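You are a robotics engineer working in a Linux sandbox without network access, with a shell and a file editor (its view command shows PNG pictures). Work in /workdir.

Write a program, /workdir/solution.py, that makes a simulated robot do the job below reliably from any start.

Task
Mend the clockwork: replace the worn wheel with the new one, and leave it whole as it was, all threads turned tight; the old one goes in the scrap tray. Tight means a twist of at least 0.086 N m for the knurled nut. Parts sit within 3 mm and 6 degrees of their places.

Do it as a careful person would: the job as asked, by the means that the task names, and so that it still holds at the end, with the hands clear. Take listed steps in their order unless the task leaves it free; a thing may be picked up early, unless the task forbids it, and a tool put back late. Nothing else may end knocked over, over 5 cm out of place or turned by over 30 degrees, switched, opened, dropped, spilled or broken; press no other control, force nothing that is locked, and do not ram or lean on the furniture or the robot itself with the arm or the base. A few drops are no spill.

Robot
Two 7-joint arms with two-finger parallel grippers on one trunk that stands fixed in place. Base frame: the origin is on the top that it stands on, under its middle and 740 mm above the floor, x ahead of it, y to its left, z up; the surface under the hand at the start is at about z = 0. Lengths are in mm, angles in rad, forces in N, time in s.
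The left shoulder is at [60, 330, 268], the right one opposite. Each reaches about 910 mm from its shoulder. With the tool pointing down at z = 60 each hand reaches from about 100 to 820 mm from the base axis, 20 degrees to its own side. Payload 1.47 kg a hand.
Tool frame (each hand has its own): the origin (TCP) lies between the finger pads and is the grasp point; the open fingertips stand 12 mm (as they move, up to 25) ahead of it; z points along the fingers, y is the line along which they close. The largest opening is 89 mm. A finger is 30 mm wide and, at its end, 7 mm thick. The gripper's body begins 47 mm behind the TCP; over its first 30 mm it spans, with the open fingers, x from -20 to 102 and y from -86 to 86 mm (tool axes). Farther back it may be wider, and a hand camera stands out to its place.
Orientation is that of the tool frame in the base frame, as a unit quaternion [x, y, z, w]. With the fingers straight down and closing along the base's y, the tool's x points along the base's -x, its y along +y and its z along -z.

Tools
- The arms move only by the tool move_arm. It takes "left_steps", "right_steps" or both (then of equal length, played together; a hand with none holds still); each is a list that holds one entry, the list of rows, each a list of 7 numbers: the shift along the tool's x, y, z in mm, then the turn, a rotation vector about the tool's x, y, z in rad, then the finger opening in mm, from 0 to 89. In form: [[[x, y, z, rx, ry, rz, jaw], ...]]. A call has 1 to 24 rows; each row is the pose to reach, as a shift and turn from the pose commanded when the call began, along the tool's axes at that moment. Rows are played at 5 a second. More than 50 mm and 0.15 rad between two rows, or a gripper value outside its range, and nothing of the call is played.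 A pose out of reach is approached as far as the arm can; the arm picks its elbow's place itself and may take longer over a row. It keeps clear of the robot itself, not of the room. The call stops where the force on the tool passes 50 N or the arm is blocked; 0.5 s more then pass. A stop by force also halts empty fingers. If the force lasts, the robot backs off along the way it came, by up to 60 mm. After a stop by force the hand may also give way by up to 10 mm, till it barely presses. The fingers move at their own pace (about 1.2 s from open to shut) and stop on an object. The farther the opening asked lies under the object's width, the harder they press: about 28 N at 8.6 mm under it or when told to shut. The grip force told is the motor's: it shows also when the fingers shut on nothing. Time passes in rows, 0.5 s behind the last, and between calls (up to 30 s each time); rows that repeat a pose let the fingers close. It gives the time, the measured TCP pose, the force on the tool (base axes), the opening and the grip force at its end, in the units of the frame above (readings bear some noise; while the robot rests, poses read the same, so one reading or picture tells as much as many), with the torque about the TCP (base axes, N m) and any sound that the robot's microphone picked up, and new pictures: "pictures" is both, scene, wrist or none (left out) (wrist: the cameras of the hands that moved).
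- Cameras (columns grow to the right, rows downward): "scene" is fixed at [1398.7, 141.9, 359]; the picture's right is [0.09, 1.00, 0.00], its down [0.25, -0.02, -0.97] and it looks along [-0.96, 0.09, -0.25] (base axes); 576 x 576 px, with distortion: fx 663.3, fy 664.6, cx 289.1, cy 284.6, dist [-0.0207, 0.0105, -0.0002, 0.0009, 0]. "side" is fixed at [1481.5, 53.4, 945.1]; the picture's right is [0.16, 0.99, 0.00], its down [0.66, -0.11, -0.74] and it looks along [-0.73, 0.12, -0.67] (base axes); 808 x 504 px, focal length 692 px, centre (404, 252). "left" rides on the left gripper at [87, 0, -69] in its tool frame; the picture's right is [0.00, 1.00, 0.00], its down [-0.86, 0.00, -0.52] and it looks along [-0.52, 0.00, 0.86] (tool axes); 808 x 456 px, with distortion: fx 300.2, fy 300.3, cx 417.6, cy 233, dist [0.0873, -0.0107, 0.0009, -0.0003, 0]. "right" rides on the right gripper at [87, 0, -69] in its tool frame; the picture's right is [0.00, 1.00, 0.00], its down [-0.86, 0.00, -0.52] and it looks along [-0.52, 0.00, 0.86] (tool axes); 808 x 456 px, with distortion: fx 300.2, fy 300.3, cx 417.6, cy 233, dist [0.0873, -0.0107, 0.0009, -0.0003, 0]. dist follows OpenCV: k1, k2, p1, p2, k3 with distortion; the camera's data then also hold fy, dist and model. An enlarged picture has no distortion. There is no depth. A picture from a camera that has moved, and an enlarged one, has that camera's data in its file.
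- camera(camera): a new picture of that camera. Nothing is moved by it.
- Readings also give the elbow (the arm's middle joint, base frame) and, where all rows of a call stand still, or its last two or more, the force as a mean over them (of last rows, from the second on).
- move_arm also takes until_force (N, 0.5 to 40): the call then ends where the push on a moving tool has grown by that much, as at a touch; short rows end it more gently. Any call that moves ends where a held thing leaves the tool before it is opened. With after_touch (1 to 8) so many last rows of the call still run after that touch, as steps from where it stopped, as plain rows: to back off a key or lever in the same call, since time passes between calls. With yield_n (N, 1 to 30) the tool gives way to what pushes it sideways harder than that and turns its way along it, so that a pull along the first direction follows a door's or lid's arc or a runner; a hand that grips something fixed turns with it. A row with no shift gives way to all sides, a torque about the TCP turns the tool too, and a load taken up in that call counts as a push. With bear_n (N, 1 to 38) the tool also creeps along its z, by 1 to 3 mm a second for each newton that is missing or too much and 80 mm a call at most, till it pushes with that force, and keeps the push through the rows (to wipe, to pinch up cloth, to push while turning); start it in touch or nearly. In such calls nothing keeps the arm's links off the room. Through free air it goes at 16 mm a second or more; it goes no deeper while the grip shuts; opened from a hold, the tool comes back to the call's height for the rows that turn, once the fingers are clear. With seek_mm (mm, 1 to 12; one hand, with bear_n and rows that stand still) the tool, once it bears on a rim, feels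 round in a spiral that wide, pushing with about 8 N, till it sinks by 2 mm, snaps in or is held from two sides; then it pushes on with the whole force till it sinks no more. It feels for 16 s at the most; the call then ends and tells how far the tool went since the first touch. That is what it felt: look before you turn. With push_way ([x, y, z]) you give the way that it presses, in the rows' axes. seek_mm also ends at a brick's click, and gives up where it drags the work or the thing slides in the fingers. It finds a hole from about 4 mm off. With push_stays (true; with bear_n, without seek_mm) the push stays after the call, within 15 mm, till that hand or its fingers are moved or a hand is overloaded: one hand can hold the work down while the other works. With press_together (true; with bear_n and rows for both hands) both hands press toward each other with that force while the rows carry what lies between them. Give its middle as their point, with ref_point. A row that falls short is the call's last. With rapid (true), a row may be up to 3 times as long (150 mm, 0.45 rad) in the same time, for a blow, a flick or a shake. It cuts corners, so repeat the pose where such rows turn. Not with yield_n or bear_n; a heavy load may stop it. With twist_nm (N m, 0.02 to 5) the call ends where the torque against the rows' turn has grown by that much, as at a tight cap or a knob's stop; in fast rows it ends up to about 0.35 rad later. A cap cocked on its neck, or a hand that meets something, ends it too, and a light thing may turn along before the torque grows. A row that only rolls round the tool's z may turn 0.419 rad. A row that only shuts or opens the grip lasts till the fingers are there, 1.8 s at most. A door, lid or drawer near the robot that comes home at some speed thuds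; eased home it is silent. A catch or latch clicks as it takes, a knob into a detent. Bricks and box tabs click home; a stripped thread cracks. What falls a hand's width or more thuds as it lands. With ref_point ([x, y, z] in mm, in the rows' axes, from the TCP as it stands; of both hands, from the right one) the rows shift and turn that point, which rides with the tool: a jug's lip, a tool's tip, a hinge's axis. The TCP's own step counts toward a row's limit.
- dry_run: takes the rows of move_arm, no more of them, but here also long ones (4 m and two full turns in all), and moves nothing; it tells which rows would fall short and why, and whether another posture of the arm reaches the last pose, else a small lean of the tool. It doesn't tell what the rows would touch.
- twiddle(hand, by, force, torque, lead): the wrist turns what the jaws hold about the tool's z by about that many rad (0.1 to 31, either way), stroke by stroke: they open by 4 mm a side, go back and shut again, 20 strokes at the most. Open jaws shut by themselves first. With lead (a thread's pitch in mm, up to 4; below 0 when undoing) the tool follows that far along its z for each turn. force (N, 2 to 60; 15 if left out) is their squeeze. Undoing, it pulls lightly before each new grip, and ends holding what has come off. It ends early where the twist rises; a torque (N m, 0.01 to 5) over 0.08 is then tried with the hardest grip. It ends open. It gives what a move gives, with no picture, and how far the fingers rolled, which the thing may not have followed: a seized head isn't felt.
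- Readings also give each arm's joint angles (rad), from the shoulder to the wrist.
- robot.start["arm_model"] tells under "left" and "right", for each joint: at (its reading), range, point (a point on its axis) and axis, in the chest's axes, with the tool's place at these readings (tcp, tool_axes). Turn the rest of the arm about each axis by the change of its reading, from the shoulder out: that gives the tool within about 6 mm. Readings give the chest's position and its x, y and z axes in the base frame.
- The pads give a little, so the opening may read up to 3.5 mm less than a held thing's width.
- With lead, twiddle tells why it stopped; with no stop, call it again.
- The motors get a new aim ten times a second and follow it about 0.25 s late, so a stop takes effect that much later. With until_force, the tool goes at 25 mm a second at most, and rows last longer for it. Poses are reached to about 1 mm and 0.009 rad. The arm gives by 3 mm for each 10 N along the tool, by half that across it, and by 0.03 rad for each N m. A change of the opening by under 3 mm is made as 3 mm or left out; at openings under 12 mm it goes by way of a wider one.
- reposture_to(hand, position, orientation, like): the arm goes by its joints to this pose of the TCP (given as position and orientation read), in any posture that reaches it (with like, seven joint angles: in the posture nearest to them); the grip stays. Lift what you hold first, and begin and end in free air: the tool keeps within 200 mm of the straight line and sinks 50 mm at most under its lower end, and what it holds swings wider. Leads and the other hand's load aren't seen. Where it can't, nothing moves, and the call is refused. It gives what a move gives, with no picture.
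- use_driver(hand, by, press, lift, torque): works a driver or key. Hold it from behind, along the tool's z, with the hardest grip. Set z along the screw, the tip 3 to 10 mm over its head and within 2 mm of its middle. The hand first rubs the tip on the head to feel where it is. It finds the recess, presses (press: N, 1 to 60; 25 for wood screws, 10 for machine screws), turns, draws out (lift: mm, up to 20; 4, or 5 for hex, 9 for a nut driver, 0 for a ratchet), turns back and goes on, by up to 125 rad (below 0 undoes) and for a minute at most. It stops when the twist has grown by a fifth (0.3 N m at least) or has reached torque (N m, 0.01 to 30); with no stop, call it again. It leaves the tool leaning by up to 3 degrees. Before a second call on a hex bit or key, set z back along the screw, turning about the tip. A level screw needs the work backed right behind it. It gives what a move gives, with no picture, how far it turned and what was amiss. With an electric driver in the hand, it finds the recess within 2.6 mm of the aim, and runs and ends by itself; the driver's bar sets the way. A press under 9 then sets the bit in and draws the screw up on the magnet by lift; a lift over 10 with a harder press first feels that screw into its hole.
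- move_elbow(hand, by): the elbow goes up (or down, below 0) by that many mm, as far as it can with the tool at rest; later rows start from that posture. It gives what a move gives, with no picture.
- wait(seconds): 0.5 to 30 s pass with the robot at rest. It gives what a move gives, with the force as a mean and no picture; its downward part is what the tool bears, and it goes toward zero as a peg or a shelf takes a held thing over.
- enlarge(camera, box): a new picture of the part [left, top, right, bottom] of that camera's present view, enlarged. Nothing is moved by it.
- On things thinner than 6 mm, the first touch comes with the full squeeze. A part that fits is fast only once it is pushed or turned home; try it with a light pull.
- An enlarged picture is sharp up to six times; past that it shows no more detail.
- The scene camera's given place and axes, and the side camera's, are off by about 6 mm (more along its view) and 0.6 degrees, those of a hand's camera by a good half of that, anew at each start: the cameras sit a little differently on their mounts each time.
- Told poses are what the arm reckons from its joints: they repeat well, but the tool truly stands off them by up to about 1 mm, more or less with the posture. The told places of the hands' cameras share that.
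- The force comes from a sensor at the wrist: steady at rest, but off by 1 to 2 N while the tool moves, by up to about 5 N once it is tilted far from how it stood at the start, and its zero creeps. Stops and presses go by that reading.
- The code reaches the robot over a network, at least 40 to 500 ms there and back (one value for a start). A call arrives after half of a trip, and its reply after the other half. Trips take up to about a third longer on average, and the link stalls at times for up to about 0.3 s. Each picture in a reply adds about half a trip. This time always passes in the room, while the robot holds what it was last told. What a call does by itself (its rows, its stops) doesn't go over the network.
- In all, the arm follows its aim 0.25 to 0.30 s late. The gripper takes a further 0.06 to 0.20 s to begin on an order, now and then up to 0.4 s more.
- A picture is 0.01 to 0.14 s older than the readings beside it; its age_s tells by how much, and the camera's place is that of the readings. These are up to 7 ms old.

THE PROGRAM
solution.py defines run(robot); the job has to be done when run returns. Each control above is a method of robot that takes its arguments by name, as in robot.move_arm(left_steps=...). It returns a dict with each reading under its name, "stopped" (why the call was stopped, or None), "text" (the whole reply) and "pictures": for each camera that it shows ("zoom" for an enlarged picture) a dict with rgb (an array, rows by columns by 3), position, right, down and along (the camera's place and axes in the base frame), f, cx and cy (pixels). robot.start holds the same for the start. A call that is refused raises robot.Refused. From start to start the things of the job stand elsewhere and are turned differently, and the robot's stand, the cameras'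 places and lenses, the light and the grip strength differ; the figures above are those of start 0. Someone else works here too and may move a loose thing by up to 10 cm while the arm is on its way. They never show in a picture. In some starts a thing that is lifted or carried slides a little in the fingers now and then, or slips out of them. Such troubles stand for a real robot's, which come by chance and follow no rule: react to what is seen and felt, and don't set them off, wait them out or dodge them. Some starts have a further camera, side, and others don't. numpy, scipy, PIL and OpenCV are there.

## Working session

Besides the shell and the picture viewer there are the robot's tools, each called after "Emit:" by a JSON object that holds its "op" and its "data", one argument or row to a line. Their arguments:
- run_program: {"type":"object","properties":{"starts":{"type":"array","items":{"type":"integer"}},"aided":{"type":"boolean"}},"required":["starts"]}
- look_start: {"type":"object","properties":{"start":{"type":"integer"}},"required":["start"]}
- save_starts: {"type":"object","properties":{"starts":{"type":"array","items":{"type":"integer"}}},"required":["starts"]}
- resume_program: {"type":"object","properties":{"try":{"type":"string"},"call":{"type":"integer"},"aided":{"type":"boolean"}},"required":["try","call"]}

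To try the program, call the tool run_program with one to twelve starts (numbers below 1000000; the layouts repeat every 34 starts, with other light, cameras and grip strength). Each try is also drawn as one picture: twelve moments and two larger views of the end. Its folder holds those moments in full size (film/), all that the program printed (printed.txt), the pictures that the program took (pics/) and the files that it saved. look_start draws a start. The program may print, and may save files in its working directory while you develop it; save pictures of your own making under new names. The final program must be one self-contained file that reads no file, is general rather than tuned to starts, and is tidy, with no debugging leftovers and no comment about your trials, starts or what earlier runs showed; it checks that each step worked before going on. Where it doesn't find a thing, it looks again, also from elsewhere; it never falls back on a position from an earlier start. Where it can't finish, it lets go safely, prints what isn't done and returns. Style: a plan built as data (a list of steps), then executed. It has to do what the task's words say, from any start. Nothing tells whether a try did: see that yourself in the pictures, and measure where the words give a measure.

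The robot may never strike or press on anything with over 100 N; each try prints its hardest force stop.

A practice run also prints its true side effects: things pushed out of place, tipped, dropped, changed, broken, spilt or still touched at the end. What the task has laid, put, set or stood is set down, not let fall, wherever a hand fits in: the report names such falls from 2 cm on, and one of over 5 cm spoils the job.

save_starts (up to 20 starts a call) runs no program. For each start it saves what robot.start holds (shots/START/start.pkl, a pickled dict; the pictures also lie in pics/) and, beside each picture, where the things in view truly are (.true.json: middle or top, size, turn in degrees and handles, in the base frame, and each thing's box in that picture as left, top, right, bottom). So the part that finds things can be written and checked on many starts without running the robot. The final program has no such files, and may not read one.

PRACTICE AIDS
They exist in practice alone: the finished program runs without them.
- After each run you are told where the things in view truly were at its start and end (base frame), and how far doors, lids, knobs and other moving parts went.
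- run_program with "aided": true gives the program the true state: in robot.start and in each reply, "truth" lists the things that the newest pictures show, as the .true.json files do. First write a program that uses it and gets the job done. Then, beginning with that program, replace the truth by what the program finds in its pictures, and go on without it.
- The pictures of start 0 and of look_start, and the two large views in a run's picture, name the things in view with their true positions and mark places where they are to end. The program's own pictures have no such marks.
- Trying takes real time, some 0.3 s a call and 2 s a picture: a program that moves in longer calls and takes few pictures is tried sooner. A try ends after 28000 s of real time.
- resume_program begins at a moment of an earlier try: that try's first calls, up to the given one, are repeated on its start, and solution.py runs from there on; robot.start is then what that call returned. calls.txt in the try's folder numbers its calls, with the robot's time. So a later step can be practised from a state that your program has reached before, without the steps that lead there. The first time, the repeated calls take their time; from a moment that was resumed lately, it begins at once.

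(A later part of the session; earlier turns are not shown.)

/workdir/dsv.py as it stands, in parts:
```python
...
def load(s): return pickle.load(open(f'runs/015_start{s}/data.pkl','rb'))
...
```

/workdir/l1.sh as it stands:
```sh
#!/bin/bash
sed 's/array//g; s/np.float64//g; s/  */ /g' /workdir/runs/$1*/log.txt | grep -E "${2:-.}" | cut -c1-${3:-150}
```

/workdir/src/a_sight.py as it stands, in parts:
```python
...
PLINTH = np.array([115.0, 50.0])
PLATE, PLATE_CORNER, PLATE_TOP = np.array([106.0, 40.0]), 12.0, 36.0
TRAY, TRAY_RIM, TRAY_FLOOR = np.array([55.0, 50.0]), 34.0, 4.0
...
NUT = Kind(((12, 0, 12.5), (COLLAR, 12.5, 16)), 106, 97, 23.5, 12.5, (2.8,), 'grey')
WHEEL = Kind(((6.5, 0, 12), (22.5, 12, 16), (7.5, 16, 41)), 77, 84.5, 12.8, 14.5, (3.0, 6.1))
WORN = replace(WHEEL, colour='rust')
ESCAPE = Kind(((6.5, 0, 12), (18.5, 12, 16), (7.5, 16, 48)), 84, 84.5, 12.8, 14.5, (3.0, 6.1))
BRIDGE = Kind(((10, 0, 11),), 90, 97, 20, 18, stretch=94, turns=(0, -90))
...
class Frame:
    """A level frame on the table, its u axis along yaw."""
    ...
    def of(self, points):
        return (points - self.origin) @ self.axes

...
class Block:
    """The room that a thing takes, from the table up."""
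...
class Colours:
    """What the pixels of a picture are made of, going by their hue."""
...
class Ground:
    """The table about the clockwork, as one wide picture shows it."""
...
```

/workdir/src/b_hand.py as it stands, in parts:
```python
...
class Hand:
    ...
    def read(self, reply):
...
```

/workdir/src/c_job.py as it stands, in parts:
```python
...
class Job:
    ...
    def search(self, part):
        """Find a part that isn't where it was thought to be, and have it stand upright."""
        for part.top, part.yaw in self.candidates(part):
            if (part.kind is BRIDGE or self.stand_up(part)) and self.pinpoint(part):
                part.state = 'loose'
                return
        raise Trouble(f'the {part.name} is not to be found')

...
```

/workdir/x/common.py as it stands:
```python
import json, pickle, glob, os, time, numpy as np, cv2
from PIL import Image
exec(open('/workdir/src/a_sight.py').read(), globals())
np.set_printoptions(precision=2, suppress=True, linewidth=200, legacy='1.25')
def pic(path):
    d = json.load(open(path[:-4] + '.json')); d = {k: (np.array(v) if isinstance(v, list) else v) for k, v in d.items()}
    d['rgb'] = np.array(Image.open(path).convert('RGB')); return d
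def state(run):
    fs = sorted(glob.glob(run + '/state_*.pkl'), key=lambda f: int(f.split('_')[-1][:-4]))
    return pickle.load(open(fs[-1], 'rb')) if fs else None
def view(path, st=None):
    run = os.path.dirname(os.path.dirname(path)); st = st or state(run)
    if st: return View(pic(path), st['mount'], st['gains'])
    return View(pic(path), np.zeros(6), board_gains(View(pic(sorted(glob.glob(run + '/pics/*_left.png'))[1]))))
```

```bash
cd /workdir && for s in 208 212 214 220; do echo == $s; ./l1.sh 029_start$s "STEP screw|roll|jaw 34" 150 | awk '/STEP screw/{p=1} p' | grep -B3 -A0 "jaw 34" | cut -c1-130 | sed 's/ e \[[^]]*\]//; s/ p \[[^]]*\]//' ; done; ./l1.sh 029_start214 . 150 | awk '$1>=303 && $1<=330' | grep -v rings | cut -c1-130
```

```text
== 208
 356 636.6 roll False yaw -125 F [ 1.4 -0.3 -0.2] Tz -0.01 w 23.7 c [ 92.47 -0.18 118.77
 358 643.0 roll True yaw -86 F [ 1. -0.9 -0.5] Tz 0.0 w 23.7 c [ 92.47 -0.28 118.39]
 360 649.1 roll False yaw -124 F [ 0.1 -0.1 1.4] Tz 0.1 w 23.2 c [ 92.47 -0.29 118.39]
 361 650.4 jaw 34 F [ 0.5 -0.2 -0.1] Tz 0.0 w 34.4 gf 0.0
--
 408 757.2 roll False yaw -125 F [ 0.1 0.1 -0.5] Tz 0.0 w 23.7 c [-91.72 0.94 118.27]
 410 763.5 roll True yaw -84 F [ 0.4 -0.6 -0.5] Tz -0.09 w 23.7 c [-91.73 0.89 117.89]
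 412 769.5 roll False yaw -124 F [ 0.7 -0.5 -0.2] Tz 0.17 w 23.2 c [-91.72 0.82 117.89]
 413 770.8 jaw 34 F [ 0.6 -0.3 -0.3] Tz 0.01 w 34.4 gf 0.0
== 212
 326 611.2 STEP screw the far nut tight
 349 649.7 jaw 34 F [ 0.6 -0.4 -0.1] Tz 0.0 w 33.6 gf 0.1
--
 391 752.9 roll False yaw -125 F [ 0.4 0.1 -0.1] Tz 0.03 w 23.6 c [ 91.56 -0.87 117.97]
 393 759.4 roll True yaw -85 F [ 0.4 -0.8 -0.4] Tz -0.05 w 23.6 c [ 91.54 -0.94 117.59]
 395 765.5 roll False yaw -124 F [ 0.8 -0.3 0. ] Tz 0.17 w 23.6 c [ 91.57 -1. 117.59]
 396 766.9 jaw 34 F [ 0.4 -0.2 0. ] Tz 0.01 w 34.4 gf 0.0
--
 443 881.1 roll False yaw -125 F [ 0.5 -0.2 0.1] Tz 0.0 w 23.6 c [-92.72 -0.37 118.67]
 445 887.9 roll True yaw -87 F [ 0.6 -0.4 0. ] Tz -0.01 w 23.2 c [-92.71 -0.43 118.29]
 447 894.5 roll False yaw -125 F [1.1 0.1 0. ] Tz 0.09 w 23.6 c [-92.64 -0.48 118.29]
 448 896.0 jaw 34 F [ 0.5 -0.2 -0.1] Tz 0.01 w 33.6 gf 0.1
 450 902.2 roll False yaw -125 F [0.3 0. 0.4] Tz 0.08 w 23.6 c [-92.63 -0.5 118.29]
 451 903.6 jaw 34 F [ 0.1 -0.2 0.1] Tz 0.0 w 34.4 gf 0.0
 453 910.1 roll False yaw -125 F [ 1.3 -0.3 0. ] Tz 0.11 w 23.6 c [-92.57 -0.59 118.29]
 454 911.5 jaw 34 F [ 0.4 -0.6 0.1] Tz 0.01 w 34.4 gf 0.1
== 214
 409 719.0 roll False yaw -125 F [0.2 0. 0.6] Tz -0.02 w 23.7 c [ 91.55 -0.02 118.97]
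 411 725.2 roll True yaw -86 F [ 0.9 -0.8 0.3] Tz -0.12 w 23.7 c [ 91.56 -0.11 118.59]
 413 731.5 roll False yaw -125 F [-0.2 0. 0.6] Tz 0.12 w 23.7 c [ 91.54 -0.1 118.59]
 414 732.7 jaw 34 F [0.3 0. 0.3] Tz 0.0 w 34.5 gf 0.0
--
 461 836.7 roll False yaw -125 F [0.1 0.5 0.9] Tz 0.01 w 23.7 c [-92. -1.09 119.57]
 463 843.2 roll True yaw -93 F [ 0.2 -1. 0.4] Tz -0.14 w 23.1 c [-92.04 -1.16 119.19]
 465 849.5 roll False yaw -125 F [0.7 0.3 0.2] Tz 0.16 w 23.7 c [-91.98 -1.18 119.19]
 466 850.7 jaw 34 F [0.3 0.3 0.3] Tz 0.0 w 33.5 gf 0.0
== 220
 330 582.2 roll False yaw -124 F [ 0.2 -0.5 0.6] Tz -0.01 w 23.7 c [ 91.49 -2.11 118.77
 332 588.2 roll True yaw -88 F [ 0.7 -0.8 0.4] Tz -0.15 w 23.7 c [ 91.48 -2.2 118.39]
 334 594.2 roll False yaw -124 F [ 1.1 -0.3 0.5] Tz 0.12 w 23.7 c [ 91.53 -2.27 118.39]
 335 595.4 jaw 34 F [ 0.3 -0.6 0.7] Tz 0.0 w 34.5 gf 0.0
--
 383 703.8 roll False yaw -124 F [ 0.8 -0.9 0.2] Tz -0.01 w 23.7 c [-92.09 1.42 118.17]
 385 710.1 roll True yaw -87 F [ 0.2 -1. 0.4] Tz -0.02 w 23.2 c [-92.14 1.35 117.79]
 387 716.3 roll False yaw -124 F [-0.7 -1.1 0.5] Tz 0.12 w 23.7 c [-92.24 1.33 117.79]
 388 717.5 jaw 34 F [ 0.2 -0.4 0.4] Tz 0.01 w 34.5 gf 0.1
 303 547.4 sight (([ -7.69, -109.12, 60. ]), ([-0.29, 0.36, -0. ]), 44.8)
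 303 547.4 hold escape wheel [-0.01 -0.07 14.5 ] tilt [0. 0.]
 307 552.8 clock [532.14 245.32] 44.76
 310 555.2 sight (([ 52.77, -0.49, 144.4 ]), ([-0.1 , 0.35, 0. ]), 44.6)
 310 555.2 shift escape wheel [-0.1 -0.35 -0. ]
 311 556.2 nudge [ 0.37 -0.36 -4. ] 0.1 p [570.5 281.9 154.9] e [-0.26 0.44 -0.08] F [ 0.4 0. -0.3] Tz 0.0 w 12.7
 312 557.0 nudge [ 0.17 -0.36 -4. ] 0.1 p [570.9 281. 151. ] e [-0.02 -0.1 0.02] F [ 0.6 0.1 -0.6] Tz 0.0 w 12.7
 313 559.0 feel to 140.0 True p [571.7 281.1 146.3] e [ 0.78 -0. 0. ] F [ 0.1 0.4 -0.1] Tz 0.0 w 12.7
 316 561.4 sight (([ 53.38, -0.96, 144.7 ]), ([0.23, 0.45, 0. ]), 44.7)
 316 561.4 shift escape wheel [ 0.23 -0.45 0. ]
 317 562.4 nudge [-0.4 -0.46 -4. ] 0.05 p [569.9 282. 155.8] e [-0.21 0.67 0.76] F [ 0.2 0.1 -0.2] Tz 0.0 w 12.7
 318 563.2 nudge [ 0.6 -0.76 -4. ] 0.1 p [570.8 280.6 151. ] e [ 0.08 0.03 -0.04] F [ 0.5 0.1 -0.6] Tz 0.0 w 12.7
 319 565.4 feel to 140.0 True p [570.5 280.9 145.9] e [-0.22 0.33 0. ] F [ 0. 0.7 -0.2] Tz 0.0 w 12.7
 322 567.9 sight (([ 51.8 , -0.92, 145.2 ]), ([ 0.13, 0.42, -0. ]), 44.6)
 322 567.9 shift escape wheel [ 0.13 -0.42 -0. ]
 323 568.9 nudge [-0.1 -0.21 -4. ] 0.1 p [569.5 280.8 155.6] e [-0.01 0.1 0.46] F [ 0.4 0.4 -0.5] Tz 0.0 w 12.7
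 324 569.7 nudge [ 0.32 -0.26 -4. ] -0.19 p [569.4 280.8 151.5] e [-0.44 0.37 0.36] F [ 0.4 0.2 -0.3] Tz 0.0 w 12.7
 325 572.3 feel to 140.0 False p [569.8 280.5 140.2] e [-0.04 0.07 0.2 ] F [ 0.2 1.7 -0.1] Tz 0.0 w 12.7
 325 572.3 ENTERED escape wheel p [569.8 280.5 140.2] e [-0.04 0.07 0.2 ] F [ 0.2 1.7 -0.1] Tz 0.0 w 12.7
 326 573.2 nudge [-0.04 0.3 0. ] 0 p [569.8 280.5 140.2] e [ 0. -0.23 0.2 ] F [ 0. 1.6 -0.3] Tz 0.0 w 12.7
 327 574.8 feel to 128.0 False p [570.1 280.9 128. ] e [0.3 0.17 0. ] F [ 0.6 0.6 -0.8] Tz 0.0 w 12.7
 328 576.5 feel to 116.0 False p [570. 281.3 117.3] e [0.2 0.57 1.3 ] F [0.8 2.5 1. ] Tz 0.0 w 12.7
 329 577.3 nudge [0.08 0.46 0. ] 0 p [570. 281.4 116. ] e [0.12 0.21 0. ] F [1. 1.2 0. ] Tz 0.0 w 12.7
 330 578.9 feel to 104.0 False p [570.2 281.8 104.5] e [0.32 0.61 0.5 ] F [ 0.6 0.4 -0.6] Tz 0.0 w 12.7
```

```bash
cd /workdir && cat > x/restset.py <<'EOF'
# collect the pictures that sight_rest used: (path, kind name, logged result)
import glob, re, pickle
out = []
for log in sorted(glob.glob('/workdir/runs/*/log.txt')):
    run = log[:-8]
    lines = open(log).read().split('\n')
    if not any('  rest ' in l for l in lines): continue
    calls = [l.split() for l in open(run + '/calls.txt') if l.strip()]
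    enl = [int(c[0]) for c in calls if c[-1] == 'enlarge']
    zooms = sorted(glob.glob(run + '/pics/*_zoom.png'), key=lambda p: int(p.split('/')[-1].split('_')[0]))
    m = dict(zip(enl[::-1], zooms[::-1]))
    name = None
    for l in lines:
        g = re.search(r'places (\w+ ?\w*) \[', l)
        if g: name = g.group(1)
        if '  rest ' in l:
            n = int(l.split()[0])
            if n in m and name: out.append((m[n], name, l.split('rest')[1].replace('array', '')))
pickle.dump(out, open('/workdir/x/restset.pkl', 'wb'))
for o in out: print(o[0][14:], o[1], o[2])
EOF
python3 x/restset.py; python3 - <<'EOF'
exec(open('/workdir/x/common.py').read())
import collections
for run in sorted(glob.glob('/workdir/runs/029*'))+sorted(glob.glob('/workdir/runs/020*')):
    ps = sorted(glob.glob(run+'/pics/*_left.png'))
    try: st = state(run); v = view(ps[2], st)
    except Exception as e: print(run, e); continue
    c = Colours(v.rgb); g = v.rgb[...,1]
    print(run[-12:], 'gains', st['gains'], 'wood G p50/p99.9', np.percentile(g[c.wood],[50,99.9]), 'B', np.percentile(v.rgb[...,2][c.wood],[50,99.9]), 'brass G', np.percentile(g[c.brass],[50,99]))
EOF
```

```text
022_start205/pics/286_zoom.png escape wheel  (([-378.9 , -130.37,   14.78]), 1, -49)
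022_start205/pics/290_zoom.png escape wheel  (([-378.74, -130.07,   14.65]), -1, -47)
022_start205/pics/293_zoom.png escape wheel  (([-378.87, -129.91,   14.69]), -1, -47)
022_start205/pics/316_zoom.png escape wheel  (([-317.67,  -13.02,   14.68]), -1, -47)
022_start205/pics/320_zoom.png escape wheel  (([-317.21,  -13.05,   14.61]), 1, -47)
022_start205/pics/323_zoom.png escape wheel  (([-317.77,  -13.13,   14.78]), 0, -49)
022_start205/pics/339_zoom.png escape wheel  (([-353.85, -138.42,   18.14]), -182, 17)
022_start205/pics/342_zoom.png escape wheel  (([-354.47, -138.66,   18.96]), -180, 21)
022_start205/pics/345_zoom.png escape wheel  (([-353.22, -138.87,   18.5 ]), -182, 20)
022_start205/pics/360_zoom.png escape wheel  (([-354.11, -107.46,   34.25]), -224, 88)
023_start207/pics/454_zoom.png far nut  (([-424.82, -163.63,   14.05]), -130, -21)
023_start207/pics/457_zoom.png far nut  None
024_start205/pics/288_zoom.png escape wheel  (([-378.02, -130.36,   14.75]), 2, -48)
024_start205/pics/291_zoom.png escape wheel  (([-377.92, -129.94,   14.68]), 3, -48)
024_start205/pics/294_zoom.png escape wheel  (([-377.99, -130.01,   14.7 ]), 2, -48)
024_start205/pics/311_zoom.png escape wheel  (([-402.3 ,  -37.78,   18.21]), -182, 16)
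024_start205/pics/314_zoom.png escape wheel  (([-402.48,  -37.72,   18.17]), -179, 19)
024_start205/pics/317_zoom.png escape wheel  (([-402.64,  -37.71,   18.68]), -182, 20)
024_start205/pics/332_zoom.png escape wheel  (([-399.67,  -35.12,   34.31]), -219, 87)
025_start207/pics/445_zoom.png far nut  (([-372.47, -131.55,   12.  ]), -1, 0)
025_start207/pics/448_zoom.png far nut  (([-372.21, -131.42,   12.  ]), -1, 0)
027_start207/pics/445_zoom.png far nut  (([-372.79, -130.62,   12.  ]), 0, 0)
027_start207/pics/448_zoom.png far nut  (([-372.84, -130.66,   12.  ]), -1, 0)
027_start207/pics/465_zoom.png far nut  (([-386.41,  -63.88,   12.  ]), 81, 0)
027_start207/pics/468_zoom.png far nut  (([-387.4 ,  -66.31,   12.  ]), 75, 0)
027_start207/pics/471_zoom.png far nut  (([-388.76,  -70.04,   12.  ]), 74, 0)
027_start207/pics/485_zoom.png far nut  (([-364.41, -130.  ,   12.  ]), 82, 0)
027_start207/pics/488_zoom.png far nut  (([-365.33, -133.07,   12.  ]), 78, 0)
027_start207/pics/491_zoom.png far nut  (([-366.39, -136.63,   12.  ]), 76, 0)
027_start207/pics/505_zoom.png far nut  (([-362.62, -129.16,   12.  ]), 97, 0)
027_start207/pics/508_zoom.png far nut  (([-362.76, -132.53,   12.  ]), 92, 0)
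027_start207/pics/511_zoom.png far nut  (([-362.65, -137.04,   12.  ]), 91, 0)
027_start207/pics/519_zoom.png far nut  (([-363.06, -123.18,   12.  ]), 91, 0)
027_start207/pics/522_zoom.png far nut  (([-363.18, -126.02,   12.  ]), 86, 0)
027_start207/pics/526_zoom.png far nut  (([-363.97, -130.08,   12.  ]), 85, 0)
027_start207/pics/534_zoom.png far nut  (([-362.68, -116.24,   12.  ]), 82, 0)
027_start207/pics/537_zoom.png far nut  (([-363.04, -119.15,   12.  ]), 84, 0)
027_start207/pics/540_zoom.png far nut  (([-363.59, -123.68,   12.  ]), 83, 0)
027_start207/pics/548_zoom.png far nut  (([-362.08, -109.96,   12.  ]), 86, 0)
027_start207/pics/551_zoom.png far nut  (([-362.5 , -112.82,   12.  ]), 81, 0)
027_start207/pics/554_zoom.png far nut  (([-363.24, -116.8 ,   12.  ]), 80, 0)
027_start207/pics/563_zoom.png far nut  (([-360.31, -103.41,   12.  ]), 90, 0)
027_start207/pics/566_zoom.png far nut  (([-360.56, -106.2 ,   12.  ]), 88, 0)
027_start207/pics/569_zoom.png far nut  (([-361.04, -110.4 ,   12.  ]), 88, 0)
028_start207/pics/445_zoom.png far nut  (([-372.67, -131.07,   12.  ]), -2, 0)
028_start207/pics/448_zoom.png far nut  (([-372.67, -131.1 ,   12.  ]), -1, 0)
028_start207/pics/465_zoom.png far nut  (([-385.22,  -61.52,    6.25]), -45, -90)
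028_start207/pics/468_zoom.png far nut  (([-385.37,  -61.34,    6.25]), -45, -90)
028_start207/pics/471_zoom.png far nut  (([-385.65,  -61.5 ,    6.25]), -45, -90)
028_start207/pics/488_zoom.png far nut  (([-349.08, -138.79,   12.  ]), -180, 0)
028_start207/pics/491_zoom.png far nut  (([-348.98, -139.04,   12.  ]), -180, 0)
028_start207/pics/494_zoom.png far nut  (([-348.95, -139.08,   12.  ]), -181, 0)
028_start207/pics/510_zoom.png far nut  (([-346.83, -139.11,    9.75]), -45, 90)
029_start210/pics/212_zoom.png escape wheel  (([  -3.93, -104.09,   46.72]), 86, 82)
029_start211/pics/214_zoom.png escape wheel  (([  -8.93, -100.25,   27.01]), -180, -42)
029_start211/pics/217_zoom.png escape wheel  (([ -8.76, -46.99,  30.59]), -180, -7)
029_start211/pics/234_zoom.png escape wheel  (([  -8.92, -100.64,   27.16]), -179, -42)
029_start211/pics/237_zoom.png escape wheel  (([ -9.3 , -99.92,  26.91]), -185, -43)
029_start211/pics/240_zoom.png escape wheel  (([  -7.35, -100.3 ,   26.91]), -186, -50)
029_start211/pics/256_zoom.png escape wheel  (([-342.79, -137.62,   18.2 ]), -182, 16)
029_start211/pics/259_zoom.png escape wheel  (([-343.67, -137.05,   18.05]), -180, 18)
029_start211/pics/262_zoom.png escape wheel  (([-342.71, -137.14,   18.08]), -180, 18)
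029_start211/pics/276_zoom.png escape wheel  (([-349.1 , -139.09,   34.24]), -224, 88)
029_start211/pics/302_zoom.png escape wheel  (([-283.08, -154.85,   18.04]), -2, 18)
029_start211/pics/305_zoom.png escape wheel  (([-283.43, -155.4 ,   19.87]), -3, 22)
029_start211/pics/308_zoom.png escape wheel  (([-284.13, -155.41,   19.81]), -3, 22)
029_start211/pics/323_zoom.png escape wheel  (([-378.84, -108.97,   18.26]), -181, 15)
029_start211/pics/326_zoom.png escape wheel  (([-378.83, -108.75,   18.37]), -180, 20)
029_start211/pics/329_zoom.png escape wheel  (([-378.05, -108.43,   18.02]), -183, 19)
029_start212/pics/259_zoom.png new wheel  (([-215.11, -113.73,   27.86]), -100, 81)
029_start218/pics/102_zoom.png near nut  (([ -91.43, -107.92,   21.75]), -45, 90)
029_start218/pics/240_zoom.png escape wheel  (([-280.47,    2.26,   18.23]), -198, 17)
029_start218/pics/243_zoom.png escape wheel  (([-281.07,    2.28,   18.26]), -196, 16)
029_start218/pics/247_zoom.png escape wheel  (([-280.58,    1.92,   18.23]), -199, 17)
029_start218/pics/262_zoom.png escape wheel  (([-402.76,  -77.67,   34.24]), -223, 88)
029_start218/pics/319_zoom.png new wheel  (([-335.71,  -10.5 ,   21.21]), -18, 24)
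029_start218/pics/322_zoom.png new wheel  None
029_start218/pics/333_zoom.png new wheel  None
029_start218/pics/337_zoom.png new wheel  None
029_start218/pics/341_zoom.png new wheel  None
029_start218/pics/348_zoom.png new wheel  None
029_start218/pics/352_zoom.png new wheel  None
029_start218/pics/356_zoom.png new wheel  None
029_start218/pics/362_zoom.png new wheel  None
029_start218/pics/366_zoom.png new wheel  None
029_start218/pics/371_zoom.png new wheel  None
029_start218/pics/377_zoom.png new wheel  None
029_start218/pics/381_zoom.png new wheel  None
029_start218/pics/385_zoom.png new wheel  None
029_start208 gains [0.99 1.03 0.98] wood G p50/p99.9 [163.39 222.99] B [102.17 164.07] brass G [ 83.24 155.17]
029_start209 gains [1.03 1.02 0.96] wood G p50/p99.9 [105.59 146.2 ] B [ 64.3  105.56] brass G [ 53.81 105.59]
029_start210 gains [1.02 1.01 0.97] wood G p50/p99.9 [145.95 203.33] B [ 90.6  150.03] brass G [ 78.51 131.86]
029_start211 gains [0.96 1.01 1.03] wood G p50/p99.9 [125.36 167.83] B [ 78.2  121.42] brass G [ 63.69 118.29]
029_start212 gains [1.   1.02 0.98] wood G p50/p99.9 [135.97 193.23] B [ 83.93 141.52] brass G [ 73.61 132.91]
029_start213 gains [0.99 1.02 0.99] wood G p50/p99.9 [140.23 197.14] B [ 86.17 145.6 ] brass G [ 73.17 125.25]
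029_start214 gains [0.99 1.02 0.99] wood G p50/p99.9 [121.8  158.64] B [ 74.87 116.25] brass G [ 61.41 111.56]
029_start215 gains [0.99 1.03 0.98] wood G p50/p99.9 [128.33 176.58] B [ 79.27 127.22] brass G [ 65.7  116.01]
029_start217 gains [0.98 1.02 1.01] wood G p50/p99.9 [118.94 158.59] B [ 73.41 115.65] brass G [ 59.98 113.86]
029_start218 gains [0.95 1.02 1.03] wood G p50/p99.9 [128.63 190.91] B [ 79.1  140.75] brass G [ 67.38 130.68]
029_start219 gains [1.03 1.02 0.95] wood G p50/p99.9 [134.97 180.98] B [ 83.62 132.07] brass G [ 64.42 111.45]
029_start220 gains [0.92 1.01 1.07] wood G p50/p99.9 [156.33 212.81] B [ 95.38 154.32] brass G [ 80.69 148.26]
020_start200 gains [0.91 1.02 1.07] wood G p50/p99.9 [144.72 196.7 ] B [ 88.51 143.97] brass G [ 74.4  144.72]
020_start201 gains [1.   1.02 0.98] wood G p50/p99.9 [154.47 206.29] B [ 97.26 151.3 ] brass G [ 80.28 140.24]
020_start202 gains [0.94 1.02 1.05] wood G p50/p99.9 [129.11 178.93] B [ 79.61 127.79] brass G [ 68.12 100.65]
020_start203 gains [0.94 1.02 1.04] wood G p50/p99.9 [115.16 157.63] B [ 70.86 113.58] brass G [ 57.07 100.9 ]
020_start204 gains [1.05 1.   0.95] wood G p50/p99.9 [121.42 170.6 ] B [ 75.88 123.3 ] brass G [ 58.2  105.37]
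020_start205 gains [0.95 1.   1.05] wood G p50/p99.9 [159.63 210.83] B [ 99.79 153.36] brass G [ 81.32 125.5 ]
020_start206 gains [0.94 1.   1.05] wood G p50/p99.9 [153.73 197.94] B [ 96.88 146.37] brass G [ 76.36 117.56]
020_start207 gains [0.97 1.01 1.02] wood G p50/p99.9 [149.9  203.22] B [ 92.08 144.25] brass G [ 75.45 128.65]
```

```bash
cd /workdir && cp -r src src_v3 && cat > x/t18.py <<'EOF'
exec(open('/workdir/x/common.py').read())
import sys
def hides(b, eye, points, margin=4):
    start = b.frame.of(eye); rays = b.frame.of(points) - start + 1e-9
    high = np.r_[b.half, b.top] + margin
    t = np.array([(c - start) / rays for c in (high * (-1, -1, 0), high)])
    return t.min(0).max(-1) < t.max(0).min(-1)
K = {'near nut': NUT, 'far nut': NUT, 'bridge': BRIDGE, 'escape wheel': ESCAPE, 'worn wheel': WORN, 'new wheel': WHEEL}
rows = []
for path, sn in [('029_start211/pics/346_left.png', 6), ('029_start211/pics/212_left.png', 6), ('029_start218/pics/331_left.png', 8), ('029_start208/pics/%s', 8), ('029_start215/pics/%s', 8), ('029_start209/pics/%s', 8)]:
    run = '/workdir/runs/' + path.split('/')[0]
    st = pickle.load(open(run + '/state_%d.pkl' % sn, 'rb'))
    if '%s' in path:
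        ps = [p for p in sorted(glob.glob(run + '/pics/*_left.png')) if pic(p)['position'][2] > 380]; p = ps[-1]
    else: p = '/workdir/runs/' + path
    v = view(p, st); clock = Frame(*st['clock']); board = Frame(*st['board'])
    g = Ground(v, board, clock)
    blocks = [Block(clock, PLINTH, PLATE_TOP), Block(clock, (75, 28), WHEEL.seat), Block(clock, (104, 12), NUT.seat), Block(Frame(*st['tray']), TRAY, TRAY_RIM)]
    blocks += [Block(Frame(q[3], q[4]), K[k].half, q[3][2]) for k, q in st['parts'].items() if q[2] == 'loose' and k != 'new wheel']
    hid = np.any([hides(b, v.eye, g.low.points) for b in blocks], 0)
    left = (g.cluttered > 0) & ~hid
    op = cv2.morphologyEx(left.astype(np.uint8), cv2.MORPH_OPEN, np.ones((7, 7)))
    im = np.clip(g.low.colours.rgb, 0, 255).astype(np.uint8); m = im.copy()
    m[hid] //= 3; m[left] = (0, 0, 255); m[op > 0] = (255, 0, 0)
    rows.append(np.hstack([im[::-1], m[::-1]]))
Image.fromarray(cv2.resize(np.vstack(rows), None, fx=1.5, fy=1.5)).save('/workdir/v/a.png')
EOF
python3 x/t18.py
```

```text
(no output)
```

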